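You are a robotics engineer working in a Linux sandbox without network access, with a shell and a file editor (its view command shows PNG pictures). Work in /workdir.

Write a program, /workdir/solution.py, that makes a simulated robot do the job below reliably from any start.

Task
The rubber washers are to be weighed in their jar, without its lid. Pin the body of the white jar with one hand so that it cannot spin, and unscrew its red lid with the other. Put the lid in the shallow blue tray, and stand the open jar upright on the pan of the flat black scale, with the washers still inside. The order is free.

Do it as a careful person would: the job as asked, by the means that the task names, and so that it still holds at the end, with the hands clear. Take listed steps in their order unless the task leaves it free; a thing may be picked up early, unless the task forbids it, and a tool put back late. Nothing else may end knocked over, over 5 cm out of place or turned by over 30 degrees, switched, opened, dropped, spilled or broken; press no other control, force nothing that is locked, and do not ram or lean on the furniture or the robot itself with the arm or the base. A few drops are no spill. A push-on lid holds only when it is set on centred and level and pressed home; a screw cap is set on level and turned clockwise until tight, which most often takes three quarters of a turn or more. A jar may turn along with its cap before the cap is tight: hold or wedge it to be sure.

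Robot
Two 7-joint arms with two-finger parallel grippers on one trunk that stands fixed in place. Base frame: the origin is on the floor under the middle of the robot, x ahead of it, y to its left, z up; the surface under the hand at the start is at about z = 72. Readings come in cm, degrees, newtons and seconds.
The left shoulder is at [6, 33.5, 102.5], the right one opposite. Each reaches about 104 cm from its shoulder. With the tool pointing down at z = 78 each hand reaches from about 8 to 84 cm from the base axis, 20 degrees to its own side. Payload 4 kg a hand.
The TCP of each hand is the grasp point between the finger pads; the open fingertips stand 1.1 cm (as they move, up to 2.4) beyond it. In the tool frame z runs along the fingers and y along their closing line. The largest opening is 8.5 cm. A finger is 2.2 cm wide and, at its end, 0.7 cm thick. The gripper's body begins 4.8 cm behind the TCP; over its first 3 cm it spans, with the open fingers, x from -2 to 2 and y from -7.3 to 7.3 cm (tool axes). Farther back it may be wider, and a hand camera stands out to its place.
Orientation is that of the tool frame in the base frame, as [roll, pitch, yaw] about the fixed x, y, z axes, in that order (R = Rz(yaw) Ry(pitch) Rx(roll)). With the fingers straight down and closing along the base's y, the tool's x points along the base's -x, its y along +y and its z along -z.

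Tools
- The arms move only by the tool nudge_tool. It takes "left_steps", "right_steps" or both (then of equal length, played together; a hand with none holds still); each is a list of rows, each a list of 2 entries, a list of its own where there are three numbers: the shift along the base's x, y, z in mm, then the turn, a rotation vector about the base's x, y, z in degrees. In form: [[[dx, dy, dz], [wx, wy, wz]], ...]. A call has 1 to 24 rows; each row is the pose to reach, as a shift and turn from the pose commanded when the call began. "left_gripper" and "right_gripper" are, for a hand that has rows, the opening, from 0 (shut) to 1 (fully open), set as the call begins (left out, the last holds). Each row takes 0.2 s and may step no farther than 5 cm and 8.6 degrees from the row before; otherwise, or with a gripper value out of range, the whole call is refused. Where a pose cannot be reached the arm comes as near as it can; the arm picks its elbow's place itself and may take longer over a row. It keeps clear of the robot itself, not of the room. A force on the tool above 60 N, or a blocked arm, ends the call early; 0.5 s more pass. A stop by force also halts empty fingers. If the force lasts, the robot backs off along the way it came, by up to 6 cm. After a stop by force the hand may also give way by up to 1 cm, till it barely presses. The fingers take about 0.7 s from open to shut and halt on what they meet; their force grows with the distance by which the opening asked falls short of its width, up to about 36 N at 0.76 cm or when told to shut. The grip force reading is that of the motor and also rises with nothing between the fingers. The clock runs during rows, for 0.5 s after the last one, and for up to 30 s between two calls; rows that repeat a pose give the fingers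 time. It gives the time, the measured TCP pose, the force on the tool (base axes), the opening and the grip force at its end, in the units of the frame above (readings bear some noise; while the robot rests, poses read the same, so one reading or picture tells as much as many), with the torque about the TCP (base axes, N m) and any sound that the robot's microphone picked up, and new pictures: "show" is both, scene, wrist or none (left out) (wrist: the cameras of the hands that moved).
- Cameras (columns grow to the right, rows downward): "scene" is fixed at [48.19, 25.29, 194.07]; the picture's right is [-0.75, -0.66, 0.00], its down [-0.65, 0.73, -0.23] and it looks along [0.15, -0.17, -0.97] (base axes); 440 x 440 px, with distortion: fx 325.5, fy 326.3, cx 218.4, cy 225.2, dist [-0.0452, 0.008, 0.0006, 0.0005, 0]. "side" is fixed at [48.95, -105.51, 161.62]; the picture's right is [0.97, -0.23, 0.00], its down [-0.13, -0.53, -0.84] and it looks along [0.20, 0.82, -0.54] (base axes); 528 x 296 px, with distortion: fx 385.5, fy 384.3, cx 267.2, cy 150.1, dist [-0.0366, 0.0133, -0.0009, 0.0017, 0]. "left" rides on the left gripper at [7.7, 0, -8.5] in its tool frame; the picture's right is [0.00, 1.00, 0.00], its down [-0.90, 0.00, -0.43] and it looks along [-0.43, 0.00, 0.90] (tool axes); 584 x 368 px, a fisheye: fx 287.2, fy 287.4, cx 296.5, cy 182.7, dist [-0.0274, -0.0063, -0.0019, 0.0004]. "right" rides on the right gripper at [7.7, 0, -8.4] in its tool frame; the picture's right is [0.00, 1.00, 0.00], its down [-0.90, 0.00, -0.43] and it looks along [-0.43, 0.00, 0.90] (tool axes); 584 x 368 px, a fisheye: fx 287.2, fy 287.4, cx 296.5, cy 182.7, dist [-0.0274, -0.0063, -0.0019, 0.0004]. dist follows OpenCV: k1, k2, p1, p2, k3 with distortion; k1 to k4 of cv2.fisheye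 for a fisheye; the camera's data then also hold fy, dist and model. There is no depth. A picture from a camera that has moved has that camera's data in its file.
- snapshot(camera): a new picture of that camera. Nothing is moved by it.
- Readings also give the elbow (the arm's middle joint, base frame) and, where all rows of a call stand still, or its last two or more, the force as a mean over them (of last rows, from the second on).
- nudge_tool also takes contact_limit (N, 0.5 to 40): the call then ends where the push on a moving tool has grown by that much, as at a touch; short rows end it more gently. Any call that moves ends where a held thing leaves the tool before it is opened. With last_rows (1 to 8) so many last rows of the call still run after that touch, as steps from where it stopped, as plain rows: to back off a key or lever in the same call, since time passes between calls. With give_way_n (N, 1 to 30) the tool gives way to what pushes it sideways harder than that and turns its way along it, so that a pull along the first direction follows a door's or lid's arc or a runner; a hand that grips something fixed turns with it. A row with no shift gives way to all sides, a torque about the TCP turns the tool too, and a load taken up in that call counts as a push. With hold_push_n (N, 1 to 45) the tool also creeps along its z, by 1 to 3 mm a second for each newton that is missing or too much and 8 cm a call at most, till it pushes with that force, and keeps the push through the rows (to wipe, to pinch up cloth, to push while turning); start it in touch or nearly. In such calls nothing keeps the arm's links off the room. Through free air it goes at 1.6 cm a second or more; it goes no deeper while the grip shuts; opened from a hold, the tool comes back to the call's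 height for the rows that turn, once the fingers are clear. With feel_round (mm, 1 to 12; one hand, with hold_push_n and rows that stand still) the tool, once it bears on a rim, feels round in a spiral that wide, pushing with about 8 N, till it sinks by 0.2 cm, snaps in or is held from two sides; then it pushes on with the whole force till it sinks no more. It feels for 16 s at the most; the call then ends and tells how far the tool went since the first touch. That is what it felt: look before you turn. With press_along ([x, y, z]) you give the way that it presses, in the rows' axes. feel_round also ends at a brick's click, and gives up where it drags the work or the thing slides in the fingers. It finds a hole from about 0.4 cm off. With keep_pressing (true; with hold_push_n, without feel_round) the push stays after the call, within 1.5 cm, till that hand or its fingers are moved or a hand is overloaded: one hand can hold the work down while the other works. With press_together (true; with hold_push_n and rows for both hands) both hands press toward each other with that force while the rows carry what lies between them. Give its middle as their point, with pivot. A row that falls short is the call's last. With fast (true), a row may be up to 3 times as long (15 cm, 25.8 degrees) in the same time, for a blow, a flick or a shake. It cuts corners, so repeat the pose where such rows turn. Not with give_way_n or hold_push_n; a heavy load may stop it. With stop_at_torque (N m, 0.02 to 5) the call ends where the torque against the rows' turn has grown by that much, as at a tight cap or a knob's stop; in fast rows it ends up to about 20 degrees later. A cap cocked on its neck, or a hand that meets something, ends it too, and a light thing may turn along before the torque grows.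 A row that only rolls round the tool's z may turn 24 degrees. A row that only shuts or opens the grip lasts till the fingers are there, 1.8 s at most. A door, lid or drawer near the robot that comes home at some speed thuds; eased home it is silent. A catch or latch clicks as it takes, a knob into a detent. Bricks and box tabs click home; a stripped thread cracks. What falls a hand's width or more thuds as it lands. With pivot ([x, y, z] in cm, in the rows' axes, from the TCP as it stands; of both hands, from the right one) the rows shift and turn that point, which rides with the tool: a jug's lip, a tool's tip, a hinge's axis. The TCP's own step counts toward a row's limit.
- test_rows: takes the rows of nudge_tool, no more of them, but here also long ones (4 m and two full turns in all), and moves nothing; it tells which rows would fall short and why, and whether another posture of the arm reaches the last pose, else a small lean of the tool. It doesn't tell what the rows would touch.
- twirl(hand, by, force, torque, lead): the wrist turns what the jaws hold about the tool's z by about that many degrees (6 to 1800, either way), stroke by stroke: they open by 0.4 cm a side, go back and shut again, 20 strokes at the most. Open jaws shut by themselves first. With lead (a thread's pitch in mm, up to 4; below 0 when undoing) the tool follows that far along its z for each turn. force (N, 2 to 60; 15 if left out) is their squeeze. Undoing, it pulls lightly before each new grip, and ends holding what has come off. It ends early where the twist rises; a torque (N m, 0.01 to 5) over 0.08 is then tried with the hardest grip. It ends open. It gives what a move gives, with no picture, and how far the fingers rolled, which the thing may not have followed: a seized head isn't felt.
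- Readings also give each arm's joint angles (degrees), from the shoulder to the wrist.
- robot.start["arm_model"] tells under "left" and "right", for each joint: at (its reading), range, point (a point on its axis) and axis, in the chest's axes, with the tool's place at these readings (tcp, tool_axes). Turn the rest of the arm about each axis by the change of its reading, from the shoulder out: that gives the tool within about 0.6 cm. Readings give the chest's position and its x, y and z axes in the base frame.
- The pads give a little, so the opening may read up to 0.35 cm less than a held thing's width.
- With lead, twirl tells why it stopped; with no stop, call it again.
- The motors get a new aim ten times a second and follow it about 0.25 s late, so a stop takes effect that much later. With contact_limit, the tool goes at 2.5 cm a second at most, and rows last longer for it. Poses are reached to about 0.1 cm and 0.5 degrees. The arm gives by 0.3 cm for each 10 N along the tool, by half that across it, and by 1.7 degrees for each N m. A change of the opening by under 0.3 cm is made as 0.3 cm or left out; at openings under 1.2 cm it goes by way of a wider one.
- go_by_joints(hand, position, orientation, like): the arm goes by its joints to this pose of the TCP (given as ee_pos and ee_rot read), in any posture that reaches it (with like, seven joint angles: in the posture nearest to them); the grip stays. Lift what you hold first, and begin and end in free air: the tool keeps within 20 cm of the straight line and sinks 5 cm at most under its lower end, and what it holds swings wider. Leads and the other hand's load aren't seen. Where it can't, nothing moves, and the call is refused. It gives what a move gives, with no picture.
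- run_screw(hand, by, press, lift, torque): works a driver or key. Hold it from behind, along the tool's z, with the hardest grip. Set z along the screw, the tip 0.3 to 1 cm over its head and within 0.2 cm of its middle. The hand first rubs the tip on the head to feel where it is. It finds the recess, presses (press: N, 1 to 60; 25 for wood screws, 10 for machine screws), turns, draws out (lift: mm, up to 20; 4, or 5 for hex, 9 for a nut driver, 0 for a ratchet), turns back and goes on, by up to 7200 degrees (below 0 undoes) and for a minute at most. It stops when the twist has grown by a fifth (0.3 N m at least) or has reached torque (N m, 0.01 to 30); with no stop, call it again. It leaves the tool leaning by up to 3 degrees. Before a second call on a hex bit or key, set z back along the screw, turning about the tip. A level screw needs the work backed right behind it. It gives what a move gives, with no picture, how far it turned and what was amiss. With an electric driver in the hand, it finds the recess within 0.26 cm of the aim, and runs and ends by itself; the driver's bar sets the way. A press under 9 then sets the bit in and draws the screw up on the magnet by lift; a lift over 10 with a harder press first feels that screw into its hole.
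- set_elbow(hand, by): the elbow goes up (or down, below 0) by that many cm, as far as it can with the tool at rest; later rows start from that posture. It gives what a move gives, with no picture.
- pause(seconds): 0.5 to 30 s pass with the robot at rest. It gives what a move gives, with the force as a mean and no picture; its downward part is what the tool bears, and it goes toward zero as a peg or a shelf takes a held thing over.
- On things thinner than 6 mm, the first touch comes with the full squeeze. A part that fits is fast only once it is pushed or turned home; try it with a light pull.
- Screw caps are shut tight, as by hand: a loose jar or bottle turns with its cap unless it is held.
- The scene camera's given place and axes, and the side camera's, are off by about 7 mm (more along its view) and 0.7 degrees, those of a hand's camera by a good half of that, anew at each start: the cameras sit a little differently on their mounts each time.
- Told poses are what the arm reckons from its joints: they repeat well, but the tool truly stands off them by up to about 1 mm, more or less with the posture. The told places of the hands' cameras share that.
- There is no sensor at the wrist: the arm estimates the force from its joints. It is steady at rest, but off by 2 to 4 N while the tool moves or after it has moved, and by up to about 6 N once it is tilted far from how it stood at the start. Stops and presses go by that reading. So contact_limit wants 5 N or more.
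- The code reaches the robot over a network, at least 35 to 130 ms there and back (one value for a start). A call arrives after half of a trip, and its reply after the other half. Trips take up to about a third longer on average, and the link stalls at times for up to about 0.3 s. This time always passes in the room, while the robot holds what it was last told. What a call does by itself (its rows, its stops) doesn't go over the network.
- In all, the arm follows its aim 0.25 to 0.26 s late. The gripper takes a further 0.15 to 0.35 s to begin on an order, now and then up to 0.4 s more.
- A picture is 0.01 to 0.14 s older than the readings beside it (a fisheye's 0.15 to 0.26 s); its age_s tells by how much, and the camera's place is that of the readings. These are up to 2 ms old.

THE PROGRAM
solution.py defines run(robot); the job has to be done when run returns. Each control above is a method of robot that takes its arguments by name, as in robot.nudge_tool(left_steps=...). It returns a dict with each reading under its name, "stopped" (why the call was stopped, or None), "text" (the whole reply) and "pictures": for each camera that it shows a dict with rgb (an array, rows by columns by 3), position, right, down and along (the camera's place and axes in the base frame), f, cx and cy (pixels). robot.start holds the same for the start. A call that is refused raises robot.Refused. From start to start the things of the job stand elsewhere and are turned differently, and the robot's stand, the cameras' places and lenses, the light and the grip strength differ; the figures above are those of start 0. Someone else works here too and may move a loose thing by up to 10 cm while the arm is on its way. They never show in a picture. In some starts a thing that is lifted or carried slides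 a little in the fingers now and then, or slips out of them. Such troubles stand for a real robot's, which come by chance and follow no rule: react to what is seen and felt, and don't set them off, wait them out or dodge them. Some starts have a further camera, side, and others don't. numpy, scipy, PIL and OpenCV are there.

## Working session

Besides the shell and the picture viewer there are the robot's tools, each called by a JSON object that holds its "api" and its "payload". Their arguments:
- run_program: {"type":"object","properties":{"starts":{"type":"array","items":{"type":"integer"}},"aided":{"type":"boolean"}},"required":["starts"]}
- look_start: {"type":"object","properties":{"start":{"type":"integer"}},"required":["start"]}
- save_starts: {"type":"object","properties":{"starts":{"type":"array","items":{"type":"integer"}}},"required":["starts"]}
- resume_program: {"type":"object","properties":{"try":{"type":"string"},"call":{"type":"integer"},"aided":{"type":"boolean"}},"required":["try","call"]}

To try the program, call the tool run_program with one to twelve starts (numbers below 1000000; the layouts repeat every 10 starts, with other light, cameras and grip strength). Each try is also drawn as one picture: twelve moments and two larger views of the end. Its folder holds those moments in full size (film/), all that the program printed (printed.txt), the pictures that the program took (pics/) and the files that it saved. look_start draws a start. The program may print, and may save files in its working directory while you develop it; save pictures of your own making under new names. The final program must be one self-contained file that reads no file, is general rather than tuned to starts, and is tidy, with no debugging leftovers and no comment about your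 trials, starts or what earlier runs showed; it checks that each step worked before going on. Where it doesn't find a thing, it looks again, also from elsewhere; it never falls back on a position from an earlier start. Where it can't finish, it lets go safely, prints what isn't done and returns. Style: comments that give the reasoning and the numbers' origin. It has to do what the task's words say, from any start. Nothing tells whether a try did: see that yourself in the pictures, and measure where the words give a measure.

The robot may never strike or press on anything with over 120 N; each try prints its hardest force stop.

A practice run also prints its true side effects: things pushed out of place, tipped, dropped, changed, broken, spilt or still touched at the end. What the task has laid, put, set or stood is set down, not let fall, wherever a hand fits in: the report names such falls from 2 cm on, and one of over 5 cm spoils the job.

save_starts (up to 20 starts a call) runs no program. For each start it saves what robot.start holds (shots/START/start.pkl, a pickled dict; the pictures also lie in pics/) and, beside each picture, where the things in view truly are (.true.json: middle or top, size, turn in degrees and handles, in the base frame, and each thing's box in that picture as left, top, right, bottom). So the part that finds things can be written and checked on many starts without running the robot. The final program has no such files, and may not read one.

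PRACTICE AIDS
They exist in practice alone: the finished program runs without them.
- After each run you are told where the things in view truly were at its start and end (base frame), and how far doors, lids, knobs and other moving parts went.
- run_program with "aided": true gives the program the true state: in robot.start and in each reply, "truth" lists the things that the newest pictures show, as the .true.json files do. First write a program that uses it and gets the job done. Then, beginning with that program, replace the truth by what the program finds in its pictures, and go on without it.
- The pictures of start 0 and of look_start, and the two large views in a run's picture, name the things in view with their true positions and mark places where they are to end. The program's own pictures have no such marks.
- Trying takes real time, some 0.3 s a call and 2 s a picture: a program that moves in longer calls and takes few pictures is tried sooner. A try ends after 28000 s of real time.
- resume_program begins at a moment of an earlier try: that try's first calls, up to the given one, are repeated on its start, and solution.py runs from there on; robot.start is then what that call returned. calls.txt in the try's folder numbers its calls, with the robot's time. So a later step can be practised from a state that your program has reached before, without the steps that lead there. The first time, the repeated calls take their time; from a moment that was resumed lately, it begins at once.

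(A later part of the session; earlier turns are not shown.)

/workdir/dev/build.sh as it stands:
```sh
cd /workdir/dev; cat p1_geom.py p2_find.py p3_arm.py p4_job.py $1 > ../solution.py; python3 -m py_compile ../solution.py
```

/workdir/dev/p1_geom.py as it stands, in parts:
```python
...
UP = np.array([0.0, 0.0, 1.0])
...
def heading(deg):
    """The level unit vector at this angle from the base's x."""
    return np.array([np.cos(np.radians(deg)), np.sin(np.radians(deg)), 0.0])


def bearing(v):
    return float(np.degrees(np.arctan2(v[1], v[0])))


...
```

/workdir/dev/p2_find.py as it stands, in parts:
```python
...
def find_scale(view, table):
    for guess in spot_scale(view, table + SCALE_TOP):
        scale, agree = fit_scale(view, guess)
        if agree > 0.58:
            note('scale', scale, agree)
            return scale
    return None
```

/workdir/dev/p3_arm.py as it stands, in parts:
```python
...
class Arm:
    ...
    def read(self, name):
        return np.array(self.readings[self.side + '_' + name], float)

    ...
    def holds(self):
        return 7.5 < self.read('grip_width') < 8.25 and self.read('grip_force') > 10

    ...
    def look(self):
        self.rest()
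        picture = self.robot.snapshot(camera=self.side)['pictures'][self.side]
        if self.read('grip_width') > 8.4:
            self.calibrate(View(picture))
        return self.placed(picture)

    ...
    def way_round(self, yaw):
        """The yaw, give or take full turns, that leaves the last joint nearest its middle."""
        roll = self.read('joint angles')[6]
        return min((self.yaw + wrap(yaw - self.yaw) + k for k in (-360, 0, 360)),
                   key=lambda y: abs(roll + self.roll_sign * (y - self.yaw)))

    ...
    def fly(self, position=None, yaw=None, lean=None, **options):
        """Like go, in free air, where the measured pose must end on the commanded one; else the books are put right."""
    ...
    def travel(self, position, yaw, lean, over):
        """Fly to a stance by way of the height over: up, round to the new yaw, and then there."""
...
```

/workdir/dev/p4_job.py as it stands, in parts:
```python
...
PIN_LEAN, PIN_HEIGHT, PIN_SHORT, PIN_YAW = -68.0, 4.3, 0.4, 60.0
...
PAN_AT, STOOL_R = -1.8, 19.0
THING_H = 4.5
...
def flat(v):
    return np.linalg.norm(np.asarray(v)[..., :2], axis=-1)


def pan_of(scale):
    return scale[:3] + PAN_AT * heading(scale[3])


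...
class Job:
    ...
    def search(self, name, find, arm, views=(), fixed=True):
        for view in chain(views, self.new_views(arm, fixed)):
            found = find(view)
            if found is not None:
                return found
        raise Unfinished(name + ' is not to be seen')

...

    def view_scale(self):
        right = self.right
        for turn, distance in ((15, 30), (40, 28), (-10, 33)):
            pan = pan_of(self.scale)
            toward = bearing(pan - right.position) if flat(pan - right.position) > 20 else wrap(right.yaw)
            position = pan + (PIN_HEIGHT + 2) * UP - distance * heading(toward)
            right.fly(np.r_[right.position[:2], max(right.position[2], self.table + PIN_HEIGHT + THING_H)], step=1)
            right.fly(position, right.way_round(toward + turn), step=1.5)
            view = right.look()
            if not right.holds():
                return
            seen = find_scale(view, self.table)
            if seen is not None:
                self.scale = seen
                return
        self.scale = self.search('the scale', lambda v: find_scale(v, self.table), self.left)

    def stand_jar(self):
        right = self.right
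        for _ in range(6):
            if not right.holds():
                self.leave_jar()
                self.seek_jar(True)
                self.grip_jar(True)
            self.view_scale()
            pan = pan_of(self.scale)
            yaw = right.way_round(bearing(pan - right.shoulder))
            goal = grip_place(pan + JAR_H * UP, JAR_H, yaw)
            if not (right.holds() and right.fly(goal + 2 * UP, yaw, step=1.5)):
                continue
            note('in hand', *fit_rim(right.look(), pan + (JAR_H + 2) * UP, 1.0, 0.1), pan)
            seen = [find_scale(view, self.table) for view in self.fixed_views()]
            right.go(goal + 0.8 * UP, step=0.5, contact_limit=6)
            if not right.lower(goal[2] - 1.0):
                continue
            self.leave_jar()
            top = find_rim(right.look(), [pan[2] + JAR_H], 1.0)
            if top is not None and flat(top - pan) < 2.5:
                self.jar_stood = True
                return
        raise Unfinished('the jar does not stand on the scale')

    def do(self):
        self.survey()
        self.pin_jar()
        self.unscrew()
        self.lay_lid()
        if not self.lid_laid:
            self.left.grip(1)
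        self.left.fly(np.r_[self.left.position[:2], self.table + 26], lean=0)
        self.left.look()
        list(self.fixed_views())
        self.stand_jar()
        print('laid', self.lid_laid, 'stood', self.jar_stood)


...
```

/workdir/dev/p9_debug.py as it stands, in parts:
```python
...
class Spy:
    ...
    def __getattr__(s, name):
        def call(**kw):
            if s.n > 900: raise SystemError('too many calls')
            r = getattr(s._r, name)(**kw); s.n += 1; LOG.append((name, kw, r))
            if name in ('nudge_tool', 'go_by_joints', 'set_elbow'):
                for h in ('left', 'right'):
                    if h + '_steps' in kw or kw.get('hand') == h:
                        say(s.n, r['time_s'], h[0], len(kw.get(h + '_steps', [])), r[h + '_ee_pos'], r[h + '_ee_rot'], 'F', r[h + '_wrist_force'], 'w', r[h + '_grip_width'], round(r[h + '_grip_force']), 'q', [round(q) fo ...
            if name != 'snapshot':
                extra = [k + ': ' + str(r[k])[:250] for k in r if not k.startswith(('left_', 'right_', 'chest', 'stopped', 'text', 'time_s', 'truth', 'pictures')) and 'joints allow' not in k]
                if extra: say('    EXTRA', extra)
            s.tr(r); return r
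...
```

```bash
cd /workdir/dev; python3 - <<'E'
s=open('p4_job.py').read()
i=s.index("    def view_scale"); j=s.index("    def stand_jar")
s=s[:i]+'''    def view_scale(self):
        right = self.right
        for aside in (38, 55, 22):
            pan = pan_of(self.scale)
            yaw = bearing(pan - right.shoulder)
            position = pan + (PIN_HEIGHT + 2) * UP - 27 * heading(yaw - aside)
            clear = position[2] if flat(pan - right.position) < STOOL_R + 9 else self.table + PIN_HEIGHT + THING_H
            if right.position[2] < clear - 0.2:
                right.fly(np.r_[right.position[:2], clear], step=1)
            if right.holds():
                right.fly(position, right.way_round(yaw), step=1.5)
            view = right.look()
            if not right.holds():
                return
            seen = find_scale(view, self.table)
            if seen is not None:
                self.scale = seen
                return
        self.scale = self.search('the scale', lambda v: find_scale(v, self.table), self.left)

'''+s[j:]
s=s.replace('''        self.left.fly(np.r_[self.left.position[:2], self.table + 26], lean=0)
        self.left.look()
''','''        self.left.travel(np.array([50, 42, self.table + 32]), self.left.yaw, 0, self.table + 24)
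        self.left.look()
''')
open('p4_job.py','w').write(s)
E
sh build.sh p9_debug.py
cat > rep.py <<'E'
import sys,glob,re
for f in sorted(glob.glob(f'/workdir/runs/{sys.argv[1]}_*/trace.txt'),key=lambda f:int(re.search(r'start(\d+)',f)[1])):
    T=open(f).read().splitlines()
    c=lambda k:sum(k in l for l in T)
    print(f.split('/')[-2],{k:c(k) for k in('# regrip','# resync','# work place','# grip yaw','# grip lid','# room','# landing','# in hand','EXTRA','CRASH') if c(k)})
    for l in T:
        if ('STOP' in l and 'STOP touch' not in l) or 'EXTRA' in l and 'stopped in' not in l: print('    ',l[:30],l[l.find('STOP'):][:200] if 'STOP' in l else l[:250])
E
sed -i "s/'touch' if 'as much as was asked' in/'touch' if 'as much as was asked;' in/" p9_debug.py; sh build.sh p9_debug.py
```

```text
(no output)
```

{"api": "run_program", "payload": {"starts": [9,0,10,11,12,13,14,15,16,17,18,19], "aided": true}}

```text
start 9: the program ran to its end; ended at 218 s after 153 calls; force stops 0; side effects: washer jar is still touched; picture: runs/013_start9/film.png
truly, at the start (base frame, cm): washer jar middle [64.0, 0.0, 76.0], turned -70.0 degrees; washer jar lid middle [64.0, 0.0, 79.5], turned -70.0 degrees; stock tray middle [70.9, 28.6, 73.7], turned 85.0 degrees; kitchen scale pan top [80.8, -31.0, 83.8], turned -90.0 degrees; kitchen scale tare button middle [70.4, -36.5, 83.9], slid to -0.0 (shut 0.0, open 0.2); brass tap middle [49.3, -20.2, 73.4], turned -91.0 degrees; brass tap handle middle [53.4, -20.1, 73.0], turned to 0.0 degrees (shut 0.0, open 90.0); kitchen scale middle [79.0, -31.0, 82.9], turned -90.0 degrees; round-knob tap handle middle [62.9, 14.2, 73.7], turned to 0.0 degrees (shut 0.0, open 90.0); round-knob tap middle [63.7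, 18.4, 73.7], turned 167.0 degrees; ball valve handle middle [64.4, 25.1, 73.3], turned to 0.0 degrees (shut 0.0, open 90.0); ball valve middle [64.6, 28.1, 74.1], turned 176.0 degrees; wooden footstool middle [80.8, -31.5, 77.0], turned -55.0 degrees
truly, at the end (base frame, cm): washer jar middle [54.1, -2.9, 76.3], turned -66.0 degrees; washer jar lid middle [54.0, -3.1, 80.0], turned 142.0 degrees; stock tray middle [70.9, 28.6, 73.7], turned 85.0 degrees; kitchen scale pan top [80.8, -31.0, 83.8], turned -90.0 degrees; brass tap handle middle [53.4, -20.1, 73.0], turned to 0.0 degrees (shut 0.0, open 90.0); brass tap middle [49.3, -20.2, 73.4], turned -91.0 degrees; round-knob tap handle middle [62.9, 14.2, 73.7], turned to 0.0 degrees (shut 0.0, open 90.0); round-knob tap middle [63.7, 18.4, 73.7], turned 167.0 degrees; tee-handled tap handle middle [74.0, 14.0, 73.5], turned to 0.0 degrees (shut 0.0, open 90.0); tee-handled tap middle [76.5, 17.2, 73.8], turned 140.0 degrees; ball valve handle middle [64.4, 25.1, 73.3], turned to 0.0 degrees (shut 0.0, open 90.0); ball valve middle [64.6, 28.1, 74.1], turned 176.0 degrees; black-lever tap handle middle [73.5, 25.7, 73.2], turned to 0.0 degrees (shut 0.0, open 90.0); white cement pack middle [88.8, -10.5, 75.0]; kitchen scale tare button middle [70.4, -36.5, 83.9], slid to -0.0 (shut 0.0, open 0.2); kitchen scale middle [79.0, -31.0, 82.9], turned -90.0 degrees
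truly, parts that move: kitchen scale tare button slides from 0 (shut) to 2 (open) mm: -0 at the start, -0 to -0 on the way, -0 at the end; brass tap handle turns from 0 (shut) to 90 (open) degrees: 0 at the start, 0 to 0 on the way, 0 at the end; round-knob tap handle turns from 0 (shut) to 90 (open) degrees: 0 at the start, 0 to 0 on the way, 0 at the end; ball valve handle turns from 0 (shut) to 90 (open) degrees: 0 at the start, 0 to 0 on the way, 0 at the end; black-lever tap handle turns from 0 (shut) to 90 (open) degrees: 0 at the start, 0 to 0 on the way, 0 at the end; tee-handled tap handle turns from 0 (shut) to 90 (open) degrees: 0 at the start, 0 to 0 on the way, 0 at the end
CRASH ^^
  File "solution.py", line 929, in run
    Job(robot).do()
    ~~~~~~~~~~~~~^^
  File "solution.py", line 917, in do
    self.unscrew()
    ~~~~~~~~~~~~^^
  File "solution.py", line 832, in unscrew
    raise Unfinished('the lid does not come off')
<run_path>.Unfinished: the lid does not come off

start 0: the program ran to its end; ended at 189 s after 119 calls; force stops 0; side effects: none; picture: runs/013_start0/film.png
truly, at the start (base frame, cm): washer jar middle [69.0, 0.0, 76.0], turned -70.0 degrees; washer jar lid middle [69.0, 0.0, 79.5], turned -70.0 degrees; stock tray middle [68.4, 41.7, 73.7], turned 50.0 degrees; kitchen scale pan top [85.8, -31.0, 83.8], turned -90.0 degrees; brass tap middle [54.3, -20.2, 73.4], turned -91.0 degrees; brass tap handle middle [58.4, -20.1, 73.0], turned to 0.0 degrees (shut 0.0, open 90.0); round-knob tap handle middle [53.5, 34.6, 73.7], turned to 0.0 degrees (shut 0.0, open 90.0); tee-handled tap handle middle [62.5, 28.0, 73.5], turned to 0.0 degrees (shut 0.0, open 90.0); round-knob tap middle [56.7, 37.5, 73.7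], turned 132.0 degrees; tee-handled tap middle [66.4, 29.2, 73.8], turned 105.0 degrees
truly, at the end (base frame, cm): washer jar middle [85.2, -30.4, 87.8], turned -127.0 degrees; washer jar lid middle [71.5, 52.1, 73.1], turned -132.0 degrees; stock tray middle [68.4, 41.7, 73.7], turned 50.0 degrees; kitchen scale pan top [85.8, -31.0, 83.8], turned -90.0 degrees; kitchen scale tare button middle [75.4, -36.5, 83.9], slid to -0.0 (shut 0.0, open 0.2); kitchen scale middle [84.0, -31.0, 82.9], turned -90.0 degrees; rubber washer middle [86.1, -28.9, 84.3], turned -127.0 degrees; rubber washer middle [86.6, -31.5, 84.3], turned -127.0 degrees; wooden footstool middle [85.8, -31.5, 77.0], turned -55.0 degrees; round-knob tap middle [56.7, 37.5, 73.7], turned 132.0 degrees; round-knob tap handle middle [53.5, 34.6, 73.7], turned to 0.0 degrees (shut 0.0, open 90.0); ball valve handle middle [61.1, 42.6, 73.3], turned to -0.0 degrees (shut 0.0, open 90.0); ball valve middle [63.0, 44.9, 74.1], turned 141.0 degrees; brass tap handle middle [58.4, -20.1, 73.0], turned to 0.0 degrees (shut 0.0, open 90.0); tee-handled tap handle middle [62.5, 28.0, 73.5], turned to 0.0 degrees (shut 0.0, open 90.0); brass tap middle [54.3, -20.2, 73.4], turned -91.0 degrees
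truly, parts that move: brass tap handle turns from 0 (shut) to 90 (open) degrees: 0 at the start, 0 to 0 on the way, 0 at the end; round-knob tap handle turns from 0 (shut) to 90 (open) degrees: 0 at the start, 0 to 0 on the way, 0 at the end; tee-handled tap handle turns from 0 (shut) to 90 (open) degrees: 0 at the start, 0 to 0 on the way, 0 at the end; ball valve handle turns from 0 (shut) to 90 (open) degrees: 0 at the start, 0 to 0 on the way, -0 at the end; black-lever tap handle turns from 0 (shut) to 90 (open) degrees: 0 at the start, 0 to 0 on the way, 0 at the end; kitchen scale tare button slides from 0 (shut) to 2 (open) mm: -0 at the start, -0 to -0 on the way, -0 at the end
laid True stood True

start 10: the program ran to its end; ended at 185 s after 119 calls; force stops 0; side effects: none; picture: runs/013_start10/film.png
truly, at the start (base frame, cm): washer jar middle [69.0, 0.0, 76.0], turned -70.0 degrees; washer jar lid middle [69.0, 0.0, 79.5], turned -70.0 degrees; stock tray middle [68.4, 41.7, 73.7], turned 50.0 degrees; kitchen scale pan top [85.8, -31.0, 83.8], turned -90.0 degrees; round-knob tap handle middle [53.5, 34.6, 73.7], turned to 0.0 degrees (shut 0.0, open 90.0); tee-handled tap handle middle [62.5, 28.0, 73.5], turned to 0.0 degrees (shut 0.0, open 90.0); round-knob tap middle [56.7, 37.5, 73.7], turned 132.0 degrees; tee-handled tap middle [66.4, 29.2, 73.8], turned 105.0 degrees; ball valve handle middle [61.1, 42.6, 73.3], turned to 0.0 degrees (shut 0.0, open 90.0); brass tap middle [54.3, -20.2, 73.4], turned -91.0 degrees; black-lever tap handle middle [68.9, 37.8, 73.2], turned to 0.0 degrees (shut 0.0, open 90.0); ball valve middle [63.0, 44.9, 74.1], turned 141.0 degrees; brass tap handle middle [58.4, -20.1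, 73.0], turned to 0.0 degrees (shut 0.0, open 90.0); black-lever tap middle [73.6, 37.9, 73.6], turned 114.0 degrees
truly, at the end (base frame, cm): washer jar middle [85.9, -30.9, 87.8], turned -128.0 degrees; washer jar lid middle [71.5, 51.7, 73.1], turned -116.0 degrees; stock tray middle [68.4, 41.7, 73.7], turned 50.0 degrees; kitchen scale pan top [85.8, -31.0, 83.8], turned -90.0 degrees; kitchen scale tare button middle [75.4, -36.5, 83.9], slid to -0.0 (shut 0.0, open 0.2); rubber washer middle [84.4, -29.9, 84.3], turned -128.0 degrees; rubber washer middle [84.8, -32.3, 84.3], turned -128.0 degrees; kitchen scale middle [84.0, -31.0, 82.9], turned -90.0 degrees; rubber washer middle [86.9, -29.4, 84.3], turned -128.0 degrees; rubber washer middle [87.3, -31.9, 84.3], turned -128.0 degrees; wooden footstool middle [85.8, -31.5, 77.0], turned -55.0 degrees; round-knob tap middle [56.7, 37.5, 73.7], turned 132.0 degrees; round-knob tap handle middle [53.5, 34.6, 73.7], turned to 0.0 degrees (shut 0.0, open 90.0); ball valve handle middle [61.1, 42.6, 73.3], turned to -0.0 degrees (shut 0.0, open 90.0); ball valve middle [63.0, 44.9, 74.1], turned 141.0 degrees; brass tap handle middle [58.4, -20.1, 73.0], turned to 0.0 degrees (shut 0.0, open 90.0)
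truly, parts that move: round-knob tap handle turns from 0 (shut) to 90 (open) degrees: 0 at the start, 0 to 0 on the way, 0 at the end; tee-handled tap handle turns from 0 (shut) to 90 (open) degrees: 0 at the start, 0 to 0 on the way, 0 at the end; ball valve handle turns from 0 (shut) to 90 (open) degrees: 0 at the start, 0 to 0 on the way, -0 at the end; black-lever tap handle turns from 0 (shut) to 90 (open) degrees: 0 at the start, 0 to 0 on the way, 0 at the end; brass tap handle turns from 0 (shut) to 90 (open) degrees: 0 at the start, 0 to 0 on the way, 0 at the end; kitchen scale tare button slides from 0 (shut) to 2 (open) mm: -0 at the start, -0 to -0 on the way, -0 at the end
laid True stood True

start 11: the program ran to its end; ended at 167 s after 107 calls; force stops 0; side effects: none; picture: runs/013_start11/film.png
truly, at the start (base frame, cm): washer jar middle [59.0, 5.0, 76.0], turned -70.0 degrees; washer jar lid middle [59.0, 5.0, 79.5], turned -70.0 degrees; stock tray middle [57.5, 50.0, 73.7], turned 89.0 degrees; kitchen scale pan top [75.8, -26.0, 83.8], turned -90.0 degrees; round-knob tap handle middle [50.6, 35.0, 73.7], turned to 0.0 degrees (shut 0.0, open 90.0); round-knob tap middle [51.1, 39.4, 73.7], turned 171.0 degrees; tee-handled tap handle middle [61.6, 35.6, 73.5], turned to 0.0 degrees (shut 0.0, open 90.0); brass tap middle [44.3, -15.2, 73.4], turned -91.0 degrees; brass tap handle middle [48.4, -15.1, 73.0], turned to 0.0 degrees (shut 0.0, open 90.0); tee-handled tap middle [63.9, 39.0, 73.8], turned 144.0 degrees; kitchen scale tare button middle [65.4, -31.5, 83.9], slid to -0.0 (shut 0.0, open 0.2); ball valve handle middle [51.3, 46.0, 73.3], turned to 0.0 degrees (shut 0.0, open 90.0); ball valve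 middle [51.3, 49.0, 74.1], turned -180.0 degrees; black-lever tap handle middle [60.3, 47.3, 73.2], turned to 0.0 degrees (shut 0.0, open 90.0); kitchen scale middle [74.0, -26.0, 82.9], turned -90.0 degrees; black-lever tap middle [63.9, 50.3, 73.6], turned 153.0 degrees
truly, at the end (base frame, cm): washer jar middle [75.6, -25.3, 87.8], turned -123.0 degrees; washer jar lid middle [53.0, 59.7, 73.1], turned 145.0 degrees; stock tray middle [57.5, 50.0, 73.7], turned 89.0 degrees; kitchen scale pan top [75.8, -26.0, 83.8], turned -90.0 degrees; kitchen scale tare button middle [65.4, -31.5, 83.9], slid to -0.0 (shut 0.0, open 0.2); kitchen scale middle [74.0, -26.0, 82.9], turned -90.0 degrees; rubber washer middle [76.5, -23.8, 84.3], turned -123.0 degrees; rubber washer middle [77.1, -26.3, 84.3], turned -123.0 degrees; wooden footstool middle [75.8, -26.5, 77.0], turned -55.0 degrees; round-knob tap middle [51.1, 39.4, 73.7], turned 171.0 degrees; ball valve middle [51.3, 49.0, 74.1], turned -180.0 degrees; ball valve handle middle [51.3, 46.0, 73.3], turned to 0.0 degrees (shut 0.0, open 90.0); round-knob tap handle middle [50.6, 35.0, 73.7], turned to 0.0 degrees (shut 0.0, open 90.0); black-lever tap handle middle [60.3, 47.3, 73.2], turned to 0.0 degrees (shut 0.0, open 90.0); tee-handled tap handle middle [61.6, 35.6, 73.5], turned to 0.0 degrees (shut 0.0, open 90.0); tee-handled tap middle [63.9, 39.0, 73.8], turned 144.0 degrees
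truly, parts that move: round-knob tap handle turns from 0 (shut) to 90 (open) degrees: 0 at the start, 0 to 0 on the way, 0 at the end; tee-handled tap handle turns from 0 (shut) to 90 (open) degrees: 0 at the start, 0 to 0 on the way, 0 at the end; brass tap handle turns from 0 (shut) to 90 (open) degrees: 0 at the start, 0 to 0 on the way, 0 at the end; kitchen scale tare button slides from 0 (shut) to 2 (open) mm: -0 at the start, -0 to -0 on the way, -0 at the end; ball valve handle turns from 0 (shut) to 90 (open) degrees: 0 at the start, 0 to 0 on the way, 0 at the end; black-lever tap handle turns from 0 (shut) to 90 (open) degrees: 0 at the start, 0 to 0 on the way, 0 at the end
laid True stood True

start 12: the program ran to its end; ended at 184 s after 128 calls; force stops 0; side effects: none; picture: runs/013_start12/film.png
truly, at the start (base frame, cm): washer jar middle [64.0, -5.0, 76.0], turned -70.0 degrees; washer jar lid middle [64.0, -5.0, 79.5], turned -70.0 degrees; stock tray middle [55.5, 22.8, 73.7], turned 170.0 degrees; kitchen scale pan top [80.8, -36.0, 83.8], turned -90.0 degrees; ball valve middle [55.4, 16.5, 74.1], turned -99.0 degrees; ball valve handle middle [58.4, 16.0, 73.3], turned to 0.0 degrees (shut 0.0, open 90.0); black-lever tap handle middle [58.6, 25.2, 73.2], turned to 0.0 degrees (shut 0.0, open 90.0); round-knob tap middle [64.9, 14.7, 73.7], turned -108.0 degrees; black-lever tap middle [56.2, 29.1, 73.6], turned -127.0 degrees; round-knob tap handle middle [69.1, 13.5, 73.7], turned to 0.0 degrees (shut 0.0, open 90.0); tee-handled tap middle [67.3, 27.3, 73.8], turned -135.0 degrees; brass tap middle [49.3, -25.2, 73.4], turned -91.0 degrees; tee-handled tap handle middle [70.3, 24.5, 73.5], turned to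 0.0 degrees (shut 0.0, open 90.0); brass tap handle middle [53.4, -25.1, 73.0], turned to 0.0 degrees (shut 0.0, open 90.0); kitchen scale tare button middle [70.4, -41.5, 83.9], slid to -0.0 (shut 0.0, open 0.2)
truly, at the end (base frame, cm): washer jar middle [80.3, -35.5, 87.8], turned -131.0 degrees; washer jar lid middle [45.6, 19.5, 73.1], turned 180.0 degrees; stock tray middle [55.5, 22.8, 73.7], turned 170.0 degrees; kitchen scale tare button middle [70.4, -41.5, 83.9], slid to -0.0 (shut 0.0, open 0.2); rubber washer middle [79.1, -36.9, 84.3], turned -131.0 degrees; kitchen scale middle [79.0, -36.0, 82.9], turned -90.0 degrees; rubber washer middle [81.4, -34.1, 84.3], turned -131.0 degrees; rubber washer middle [81.7, -36.7, 84.3], turned -131.0 degrees; wooden footstool middle [80.8, -36.5, 77.0], turned -55.0 degrees; black-lever tap middle [56.2, 29.1, 73.6], turned -127.0 degrees; paper bag middle [51.0, 65.0, 79.6]; brass tap handle middle [53.4, -25.1, 73.0], turned to 0.0 degrees (shut 0.0, open 90.0); brass tap middle [49.3, -25.2, 73.4], turned -91.0 degrees; black-lever tap handle middle [58.6, 25.2, 73.2], turned to 0.0 degrees (shut 0.0, open 90.0); white cement pack middle [88.8, -15.5, 75.0]; tee-handled tap middle [67.3, 27.3, 73.8], turned -135.0 degrees
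truly, parts that move: ball valve handle turns from 0 (shut) to 90 (open) degrees: 0 at the start, 0 to 0 on the way, 0 at the end; black-lever tap handle turns from 0 (shut) to 90 (open) degrees: 0 at the start, 0 to 0 on the way, 0 at the end; round-knob tap handle turns from 0 (shut) to 90 (open) degrees: 0 at the start, 0 to 0 on the way, 0 at the end; tee-handled tap handle turns from 0 (shut) to 90 (open) degrees: 0 at the start, 0 to 0 on the way, 0 at the end; brass tap handle turns from 0 (shut) to 90 (open) degrees: 0 at the start, 0 to 0 on the way, 0 at the end; kitchen scale tare button slides from 0 (shut) to 2 (open) mm: -0 at the start, -0 to -0 on the way, -0 at the end
laid True stood True

start 13: the program ran to its end; ended at 188 s after 121 calls; force stops 0; side effects: none; picture: runs/013_start13/film.png
truly, at the start (base frame, cm): washer jar middle [69.0, -5.0, 76.0], turned -70.0 degrees; washer jar lid middle [69.0, -5.0, 79.5], turned -70.0 degrees; stock tray middle [77.5, 24.5, 73.7], turned 175.0 degrees; kitchen scale pan top [85.8, -36.0, 83.8], turned -90.0 degrees; brass tap middle [54.3, -25.2, 73.4], turned -91.0 degrees; brass tap handle middle [58.4, -25.1, 73.0], turned to 0.0 degrees (shut 0.0, open 90.0); kitchen scale tare button middle [75.4, -41.5, 83.9], slid to -0.0 (shut 0.0, open 0.2); ball valve middle [78.0, 18.2, 74.1], turned -94.0 degrees; kitchen scale middle [84.0, -36.0, 82.9], turned -90.0 degrees; black-lever tap middle [77.7, 30.9, 73.6], turned -122.0 degrees; black-lever tap handle middle [80.4, 27.1, 73.2], turned to 0.0 degrees (shut 0.0, open 90.0)
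truly, at the end (base frame, cm): washer jar middle [86.3, -36.0, 87.8], turned -131.0 degrees; washer jar lid middle [68.0, 20.9, 73.1], turned 179.0 degrees; stock tray middle [77.5, 24.5, 73.7], turned 175.0 degrees; kitchen scale pan top [85.8, -36.0, 83.8], turned -90.0 degrees; kitchen scale tare button middle [75.4, -41.5, 83.9], slid to -0.0 (shut 0.0, open 0.2); rubber washer middle [84.8, -35.0, 84.3], turned -131.0 degrees; rubber washer middle [85.1, -37.4, 84.3], turned -131.0 degrees; kitchen scale middle [84.0, -36.0, 82.9], turned -90.0 degrees; rubber washer middle [87.4, -34.6, 84.3], turned -131.0 degrees; rubber washer middle [87.7, -37.2, 84.3], turned -131.0 degrees; wooden footstool middle [85.8, -36.5, 77.0], turned -55.0 degrees; brass tap handle middle [58.4, -25.1, 73.0], turned to 0.0 degrees (shut 0.0, open 90.0); paper bag middle [56.0, 65.0, 79.6]; brass tap middle [54.3, -25.2, 73.4], turned -91.0 degrees; white cement pack middle [93.8, -15.5, 75.0]; sleeved round-knob tap middle [88.2, -76.4, 93.5], turned -19.0 degrees
truly, parts that move: brass tap handle turns from 0 (shut) to 90 (open) degrees: 0 at the start, 0 to 0 on the way, 0 at the end; kitchen scale tare button slides from 0 (shut) to 2 (open) mm: -0 at the start, -0 to -0 on the way, -0 at the end; black-lever tap handle turns from 0 (shut) to 90 (open) degrees: 0 at the start, 0 to 0 on the way, 0 at the end; ball valve handle turns from 0 (shut) to 90 (open) degrees: 0 at the start, 0 to 0 on the way, -0 at the end; round-knob tap handle turns from 0 (shut) to 90 (open) degrees: 0 at the start, 0 to 0 on the way, 0 at the end; tee-handled tap handle turns from 0 (shut) to 90 (open) degrees: 0 at the start, 0 to 0 on the way, 0 at the end
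laid True stood True

start 14: the program ran to its end; ended at 293 s after 184 calls; force stops 0; side effects: washer jar/cap was dropped, not set down; washer jar lid was let fall 9 cm into its place; picture: runs/013_start14/film.png
truly, at the start (base frame, cm): washer jar middle [64.0, 0.0, 76.0], turned -70.0 degrees; washer jar lid middle [64.0, 0.0, 79.5], turned -70.0 degrees; stock tray middle [69.7, 30.4, 73.7], turned -92.0 degrees; kitchen scale pan top [80.8, -31.0, 83.8], turned -90.0 degrees; brass tap middle [49.3, -20.2, 73.4], turned -91.0 degrees; brass tap handle middle [53.4, -20.1, 73.0], turned to 0.0 degrees (shut 0.0, open 90.0); black-lever tap middle [63.3, 30.1, 73.6], turned -28.0 degrees; kitchen scale tare button middle [70.4, -36.5, 83.9], slid to -0.0 (shut 0.0, open 0.2)
truly, at the end (base frame, cm): washer jar middle [80.8, -30.9, 87.8], turned -136.0 degrees; washer jar lid middle [47.9, -0.9, 72.8], turned -155.0 degrees; stock tray middle [69.7, 30.4, 73.7], turned -92.0 degrees; kitchen scale pan top [80.8, -31.0, 83.8], turned -90.0 degrees; kitchen scale tare button middle [70.4, -36.5, 83.9], slid to -0.0 (shut 0.0, open 0.2); rubber washer middle [79.9, -32.1, 84.3], turned -135.0 degrees; kitchen scale middle [79.0, -31.0, 82.9], turned -90.0 degrees; rubber washer middle [82.4, -29.4, 84.3], turned -137.0 degrees; rubber washer middle [82.7, -32.0, 84.3], turned -141.0 degrees; wooden footstool middle [80.8, -31.5, 77.0], turned -55.0 degrees; tee-handled tap middle [63.5, 41.4, 73.8], turned -37.0 degrees; brass tap handle middle [53.4, -20.1, 73.0], turned to 0.0 degrees (shut 0.0, open 90.0); tee-handled tap handle middle [65.8, 44.8, 73.5], turned to 0.0 degrees (shut 0.0, open 90.0); black-lever tap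 middle [63.3, 30.1, 73.6], turned -28.0 degrees; brass tap middle [49.3, -20.2, 73.4], turned -91.0 degrees; black-lever tap handle middle [66.9, 33.1, 73.2], turned to 0.0 degrees (shut 0.0, open 90.0)
truly, parts that move: brass tap handle turns from 0 (shut) to 90 (open) degrees: 0 at the start, 0 to 0 on the way, 0 at the end; kitchen scale tare button slides from 0 (shut) to 2 (open) mm: -0 at the start, -0 to -0 on the way, -0 at the end; black-lever tap handle turns from 0 (shut) to 90 (open) degrees: 0 at the start, 0 to 0 on the way, 0 at the end; tee-handled tap handle turns from 0 (shut) to 90 (open) degrees: 0 at the start, 0 to 0 on the way, 0 at the end; ball valve handle turns from 0 (shut) to 90 (open) degrees: 0 at the start, 0 to 0 on the way, 0 at the end; round-knob tap handle turns from 0 (shut) to 90 (open) degrees: 0 at the start, 0 to 0 on the way, 0 at the end
laid False stood True

start 15: the program ran to its end; ended at 154 s after 100 calls; force stops 0; side effects: washer jar/cap was dropped, not set down; washer jar lid was let fall 8 cm into its place; picture: runs/013_start15/film.png
truly, at the start (base frame, cm): washer jar middle [64.0, 0.0, 76.0], turned -70.0 degrees; washer jar lid middle [64.0, 0.0, 79.5], turned -70.0 degrees; stock tray middle [63.2, 40.2, 73.7], turned -113.0 degrees; kitchen scale pan top [80.8, -31.0, 83.8], turned -90.0 degrees; brass tap middle [49.3, -20.2, 73.4], turned -91.0 degrees; brass tap handle middle [53.4, -20.1, 73.0], turned to 0.0 degrees (shut 0.0, open 90.0); kitchen scale tare button middle [70.4, -36.5, 83.9], slid to -0.0 (shut 0.0, open 0.2)
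truly, at the end (base frame, cm): washer jar middle [80.7, -30.4, 87.8], turned -127.0 degrees; washer jar lid middle [62.2, 8.3, 72.8], turned -76.0 degrees; stock tray middle [63.2, 40.2, 73.7], turned -113.0 degrees; kitchen scale tare button middle [70.4, -36.5, 83.9], slid to -0.0 (shut 0.0, open 0.2); rubber washer middle [79.1, -29.4, 84.3], turned -127.0 degrees; kitchen scale middle [79.0, -31.0, 82.9], turned -90.0 degrees; rubber washer middle [81.6, -28.9, 84.3], turned -127.0 degrees; rubber washer middle [82.1, -31.4, 84.3], turned -127.0 degrees; wooden footstool middle [80.8, -31.5, 77.0], turned -55.0 degrees; black-lever tap middle [57.2, 42.3, 73.6], turned -49.0 degrees; black-lever tap handle middle [61.6, 43.8, 73.2], turned to 0.0 degrees (shut 0.0, open 90.0); tee-handled tap middle [61.4, 52.7, 73.8], turned -58.0 degrees; brass tap handle middle [53.4, -20.1, 73.0], turned to 0.0 degrees (shut 0.0, open 90.0); ball valve middle [69.4, 38.7, 74.1], turned -22.0 degrees; brass tap middle [49.3, -20.2, 73.4], turned -91.0 degrees; tee-handled tap handle middle [64.8, 55.0, 73.5], turned to 0.0 degrees (shut 0.0, open 90.0)
truly, parts that move: brass tap handle turns from 0 (shut) to 90 (open) degrees: 0 at the start, 0 to 0 on the way, 0 at the end; kitchen scale tare button slides from 0 (shut) to 2 (open) mm: -0 at the start, -0 to -0 on the way, -0 at the end; black-lever tap handle turns from 0 (shut) to 90 (open) degrees: 0 at the start, 0 to 0 on the way, 0 at the end; ball valve handle turns from 0 (shut) to 90 (open) degrees: 0 at the start, 0 to 0 on the way, 0 at the end; tee-handled tap handle turns from 0 (shut) to 90 (open) degrees: 0 at the start, 0 to 0 on the way, 0 at the end
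laid False stood True

start 16: the program ran to its end; ended at 194 s after 127 calls; force stops 0; side effects: none; picture: runs/013_start16/film.png
truly, at the start (base frame, cm): washer jar middle [64.0, 0.0, 76.0], turned -70.0 degrees; washer jar lid middle [64.0, 0.0, 79.5], turned -70.0 degrees; stock tray middle [70.4, 36.8, 73.7], turned 175.0 degrees; kitchen scale pan top [80.8, -31.0, 83.8], turned -90.0 degrees; brass tap middle [49.3, -20.2, 73.4], turned -91.0 degrees; kitchen scale tare button middle [70.4, -36.5, 83.9], slid to -0.0 (shut 0.0, open 0.2); brass tap handle middle [53.4, -20.1, 73.0], turned to 0.0 degrees (shut 0.0, open 90.0); kitchen scale middle [79.0, -31.0, 82.9], turned -90.0 degrees; wooden footstool middle [80.8, -31.5, 77.0], turned -55.0 degrees
truly, at the end (base frame, cm): washer jar middle [80.5, -30.6, 87.8], turned -127.0 degrees; washer jar lid middle [60.4, 33.6, 73.1], turned -175.0 degrees; stock tray middle [70.4, 36.8, 73.7], turned 175.0 degrees; kitchen scale pan top [80.8, -31.0, 83.8], turned -90.0 degrees; kitchen scale tare button middle [70.4, -36.5, 83.9], slid to -0.0 (shut 0.0, open 0.2); kitchen scale middle [79.0, -31.0, 82.9], turned -90.0 degrees; rubber washer middle [81.5, -29.1, 84.3], turned -127.0 degrees; rubber washer middle [82.0, -31.6, 84.3], turned -127.0 degrees; wooden footstool middle [80.8, -31.5, 77.0], turned -55.0 degrees; brass tap handle middle [53.4, -20.1, 73.0], turned to 0.0 degrees (shut 0.0, open 90.0); brass tap middle [49.3, -20.2, 73.4], turned -91.0 degrees; white cement pack middle [88.8, -10.5, 75.0]; black-lever tap middle [70.5, 43.2, 73.6], turned -121.0 degrees; paper bag middle [51.0, 70.0, 79.6]; ball valve middle [70.9, 30.5, 74.1], turned -94.0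 degrees; black-lever tap handle middle [73.3, 39.4, 73.2], turned to 0.0 degrees (shut 0.0, open 90.0)
truly, parts that move: kitchen scale tare button slides from 0 (shut) to 2 (open) mm: -0 at the start, -0 to -0 on the way, -0 at the end; brass tap handle turns from 0 (shut) to 90 (open) degrees: 0 at the start, 0 to 0 on the way, 0 at the end; black-lever tap handle turns from 0 (shut) to 90 (open) degrees: 0 at the start, 0 to 0 on the way, 0 at the end; ball valve handle turns from 0 (shut) to 90 (open) degrees: 0 at the start, 0 to 0 on the way, -0 at the end; tee-handled tap handle turns from 0 (shut) to 90 (open) degrees: 0 at the start, 0 to 0 on the way, 0 at the end; round-knob tap handle turns from 0 (shut) to 90 (open) degrees: 0 at the start, 0 to 0 on the way, 0 at the end
laid True stood True

start 17: the program ran to its end; ended at 168 s after 112 calls; force stops 0; side effects: none; picture: runs/013_start17/film.png
truly, at the start (base frame, cm): washer jar middle [64.0, 5.0, 76.0], turned -70.0 degrees; washer jar lid middle [64.0, 5.0, 79.5], turned -70.0 degrees; stock tray middle [58.0, 36.3, 73.7], turned -5.0 degrees; kitchen scale pan top [80.8, -26.0, 83.8], turned -90.0 degrees; tee-handled tap middle [46.6, 30.7, 73.8], turned 50.0 degrees; black-lever tap middle [57.9, 29.9, 73.6], turned 59.0 degrees; tee-handled tap handle middle [43.4, 33.3, 73.5], turned to 0.0 degrees (shut 0.0, open 90.0); black-lever tap handle middle [55.1, 33.7, 73.2], turned to 0.0 degrees (shut 0.0, open 90.0); round-knob tap middle [47.9, 43.5, 73.7], turned 77.0 degrees; ball valve middle [57.5, 42.6, 74.1], turned 86.0 degrees; ball valve handle middle [54.5, 42.8, 73.3], turned to 0.0 degrees (shut 0.0, open 90.0); round-knob tap handle middle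 [43.6, 44.3, 73.7], turned to 0.0 degrees (shut 0.0, open 90.0); brass tap middle [49.3, -15.2, 73.4], turned -91.0 degrees; brass tap handle middle [53.4, -15.1, 73.0], turned to 0.0 degrees (shut 0.0, open 90.0); kitchen scale tare button middle [70.4, -31.5, 83.9], slid to -0.0 (shut 0.0, open 0.2)
truly, at the end (base frame, cm): washer jar middle [80.7, -25.8, 87.8], turned -124.0 degrees; washer jar lid middle [67.9, 39.7, 73.1], turned -165.0 degrees; stock tray middle [58.0, 36.3, 73.7], turned -5.0 degrees; kitchen scale pan top [80.8, -26.0, 83.8], turned -90.0 degrees; kitchen scale tare button middle [70.4, -31.5, 83.9], slid to -0.0 (shut 0.0, open 0.2); rubber washer middle [79.1, -24.9, 84.3], turned -124.0 degrees; rubber washer middle [79.7, -27.3, 84.3], turned -124.0 degrees; kitchen scale middle [79.0, -26.0, 82.9], turned -90.0 degrees; rubber washer middle [81.6, -24.3, 84.3], turned -124.0 degrees; rubber washer middle [82.2, -26.8, 84.3], turned -124.0 degrees; wooden footstool middle [80.8, -26.5, 77.0], turned -55.0 degrees; round-knob tap middle [47.9, 43.5, 73.7], turned 77.0 degrees; ball valve middle [57.5, 42.6, 74.1], turned 86.0 degrees; ball valve handle middle [54.5, 42.8, 73.3], turned to -0.0 degrees (shut 0.0, open 90.0); round-knob tap handle middle [43.6, 44.3, 73.7], turned to 0.0 degrees (shut 0.0, open 90.0); black-lever tap handle middle [55.1, 33.7, 73.2], turned to 0.0 degrees (shut 0.0, open 90.0)
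truly, parts that move: tee-handled tap handle turns from 0 (shut) to 90 (open) degrees: 0 at the start, 0 to 0 on the way, 0 at the end; black-lever tap handle turns from 0 (shut) to 90 (open) degrees: 0 at the start, 0 to 0 on the way, 0 at the end; ball valve handle turns from 0 (shut) to 90 (open) degrees: 0 at the start, 0 to 0 on the way, -0 at the end; round-knob tap handle turns from 0 (shut) to 90 (open) degrees: 0 at the start, 0 to 0 on the way, 0 at the end; brass tap handle turns from 0 (shut) to 90 (open) degrees: 0 at the start, 0 to 0 on the way, 0 at the end; kitchen scale tare button slides from 0 (shut) to 2 (open) mm: -0 at the start, -0 to -0 on the way, -0 at the end
laid True stood True

start 18: the program ran to its end; ended at 235 s after 164 calls; force stops 0; side effects: none; picture: runs/013_start18/film.png
truly, at the start (base frame, cm): washer jar middle [64.0, 0.0, 76.0], turned -70.0 degrees; washer jar lid middle [64.0, 0.0, 79.5], turned -70.0 degrees; stock tray middle [67.3, 42.1, 73.7], turned -108.0 degrees; kitchen scale pan top [80.8, -31.0, 83.8], turned -90.0 degrees; brass tap middle [49.3, -20.2, 73.4], turned -91.0 degrees; brass tap handle middle [53.4, -20.1, 73.0], turned to 0.0 degrees (shut 0.0, open 90.0); kitchen scale tare button middle [70.4, -36.5, 83.9], slid to -0.0 (shut 0.0, open 0.2)
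truly, at the end (base frame, cm): washer jar middle [81.0, -30.7, 87.8], turned -127.0 degrees; washer jar lid middle [69.0, 32.5, 73.1], turned -71.0 degrees; stock tray middle [67.3, 42.1, 73.7], turned -108.0 degrees; kitchen scale tare button middle [70.4, -36.5, 83.9], slid to -0.0 (shut 0.0, open 0.2); rubber washer middle [79.9, -32.3, 84.3], turned -126.0 degrees; kitchen scale middle [79.0, -31.0, 82.9], turned -90.0 degrees; rubber washer middle [82.0, -29.3, 84.3], turned -126.0 degrees; rubber washer middle [82.5, -31.8, 84.3], turned -127.0 degrees; wooden footstool middle [80.8, -31.5, 77.0], turned -55.0 degrees; black-lever tap middle [61.1, 43.6, 73.6], turned -44.0 degrees; black-lever tap handle middle [65.4, 45.5, 73.2], turned to 0.0 degrees (shut 0.0, open 90.0); brass tap handle middle [53.4, -20.1, 73.0], turned to 0.0 degrees (shut 0.0, open 90.0); tee-handled tap middle [64.5, 54.4, 73.8], turned -53.0 degrees; brass tap middle [49.3, -20.2, 73.4], turned -91.0 degrees; white cement pack middle [88.8, -10.5, 75.0]; paper bag middle [51.0, 70.0, 79.6]
truly, parts that move: brass tap handle turns from 0 (shut) to 90 (open) degrees: 0 at the start, 0 to 0 on the way, 0 at the end; kitchen scale tare button slides from 0 (shut) to 2 (open) mm: -0 at the start, -0 to -0 on the way, -0 at the end; black-lever tap handle turns from 0 (shut) to 90 (open) degrees: 0 at the start, 0 to 0 on the way, 0 at the end; tee-handled tap handle turns from 0 (shut) to 90 (open) degrees: 0 at the start, 0 to 0 on the way, 0 at the end; ball valve handle turns from 0 (shut) to 90 (open) degrees: 0 at the start, 0 to 0 on the way, -0 at the end; round-knob tap handle turns from 0 (shut) to 90 (open) degrees: 0 at the start, 0 to 0 on the way, 0 at the end
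laid True stood True

start 19: the program ran to its end; ended at 175 s after 146 calls; force stops 0; side effects: washer jar is still touched; picture: runs/013_start19/film.png
truly, at the start (base frame, cm): washer jar middle [64.0, 0.0, 76.0], turned -70.0 degrees; washer jar lid middle [64.0, 0.0, 79.5], turned -70.0 degrees; stock tray middle [70.9, 28.6, 73.7], turned 85.0 degrees; kitchen scale pan top [80.8, -31.0, 83.8], turned -90.0 degrees; brass tap middle [49.3, -20.2, 73.4], turned -91.0 degrees; brass tap handle middle [53.4, -20.1, 73.0], turned to 0.0 degrees (shut 0.0, open 90.0); kitchen scale tare button middle [70.4, -36.5, 83.9], slid to -0.0 (shut 0.0, open 0.2); round-knob tap handle middle [62.9, 14.2, 73.7], turned to 0.0 degrees (shut 0.0, open 90.0); round-knob tap middle [63.7, 18.4, 73.7], turned 167.0 degrees
truly, at the end (base frame, cm): washer jar middle [56.0, 2.0, 76.0], turned -70.0 degrees; washer jar lid middle [56.0, 2.0, 79.7], turned 70.0 degrees; stock tray middle [70.9, 28.6, 73.7], turned 85.0 degrees; kitchen scale pan top [80.8, -31.0, 83.8], turned -90.0 degrees; round-knob tap handle middle [62.9, 14.2, 73.7], turned to 0.0 degrees (shut 0.0, open 90.0); round-knob tap middle [63.7, 18.4, 73.7], turned 167.0 degrees; tee-handled tap handle middle [74.0, 14.0, 73.5], turned to 0.0 degrees (shut 0.0, open 90.0); brass tap handle middle [53.4, -20.1, 73.0], turned to 0.0 degrees (shut 0.0, open 90.0); brass tap middle [49.3, -20.2, 73.4], turned -91.0 degrees; ball valve handle middle [64.4, 25.1, 73.3], turned to 0.0 degrees (shut 0.0, open 90.0); tee-handled tap middle [76.5, 17.2, 73.8], turned 140.0 degrees; ball valve middle [64.6, 28.1, 74.1], turned 176.0 degrees; black-lever tap handle middle [73.5,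 25.7, 73.2], turned to 0.0 degrees (shut 0.0, open 90.0); black-lever tap middle [77.3, 28.5, 73.6], turned 149.0 degrees; white cement pack middle [88.8, -10.5, 75.0]; kitchen scale middle [79.0, -31.0, 82.9], turned -90.0 degrees
truly, parts that move: brass tap handle turns from 0 (shut) to 90 (open) degrees: 0 at the start, 0 to 0 on the way, 0 at the end; kitchen scale tare button slides from 0 (shut) to 2 (open) mm: -0 at the start, -0 to -0 on the way, -0 at the end; round-knob tap handle turns from 0 (shut) to 90 (open) degrees: 0 at the start, 0 to 0 on the way, 0 at the end; ball valve handle turns from 0 (shut) to 90 (open) degrees: 0 at the start, 0 to 0 on the way, 0 at the end; black-lever tap handle turns from 0 (shut) to 90 (open) degrees: 0 at the start, 0 to 0 on the way, 0 at the end; tee-handled tap handle turns from 0 (shut) to 90 (open) degrees: 0 at the start, 0 to 0 on the way, 0 at the end
CRASH ^^
  File "solution.py", line 929, in run
    Job(robot).do()
    ~~~~~~~~~~~~~^^
  File "solution.py", line 917, in do
    self.unscrew()
    ~~~~~~~~~~~~^^
  File "solution.py", line 832, in unscrew
    raise Unfinished('the lid does not come off')
<run_path>.Unfinished: the lid does not come off
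```

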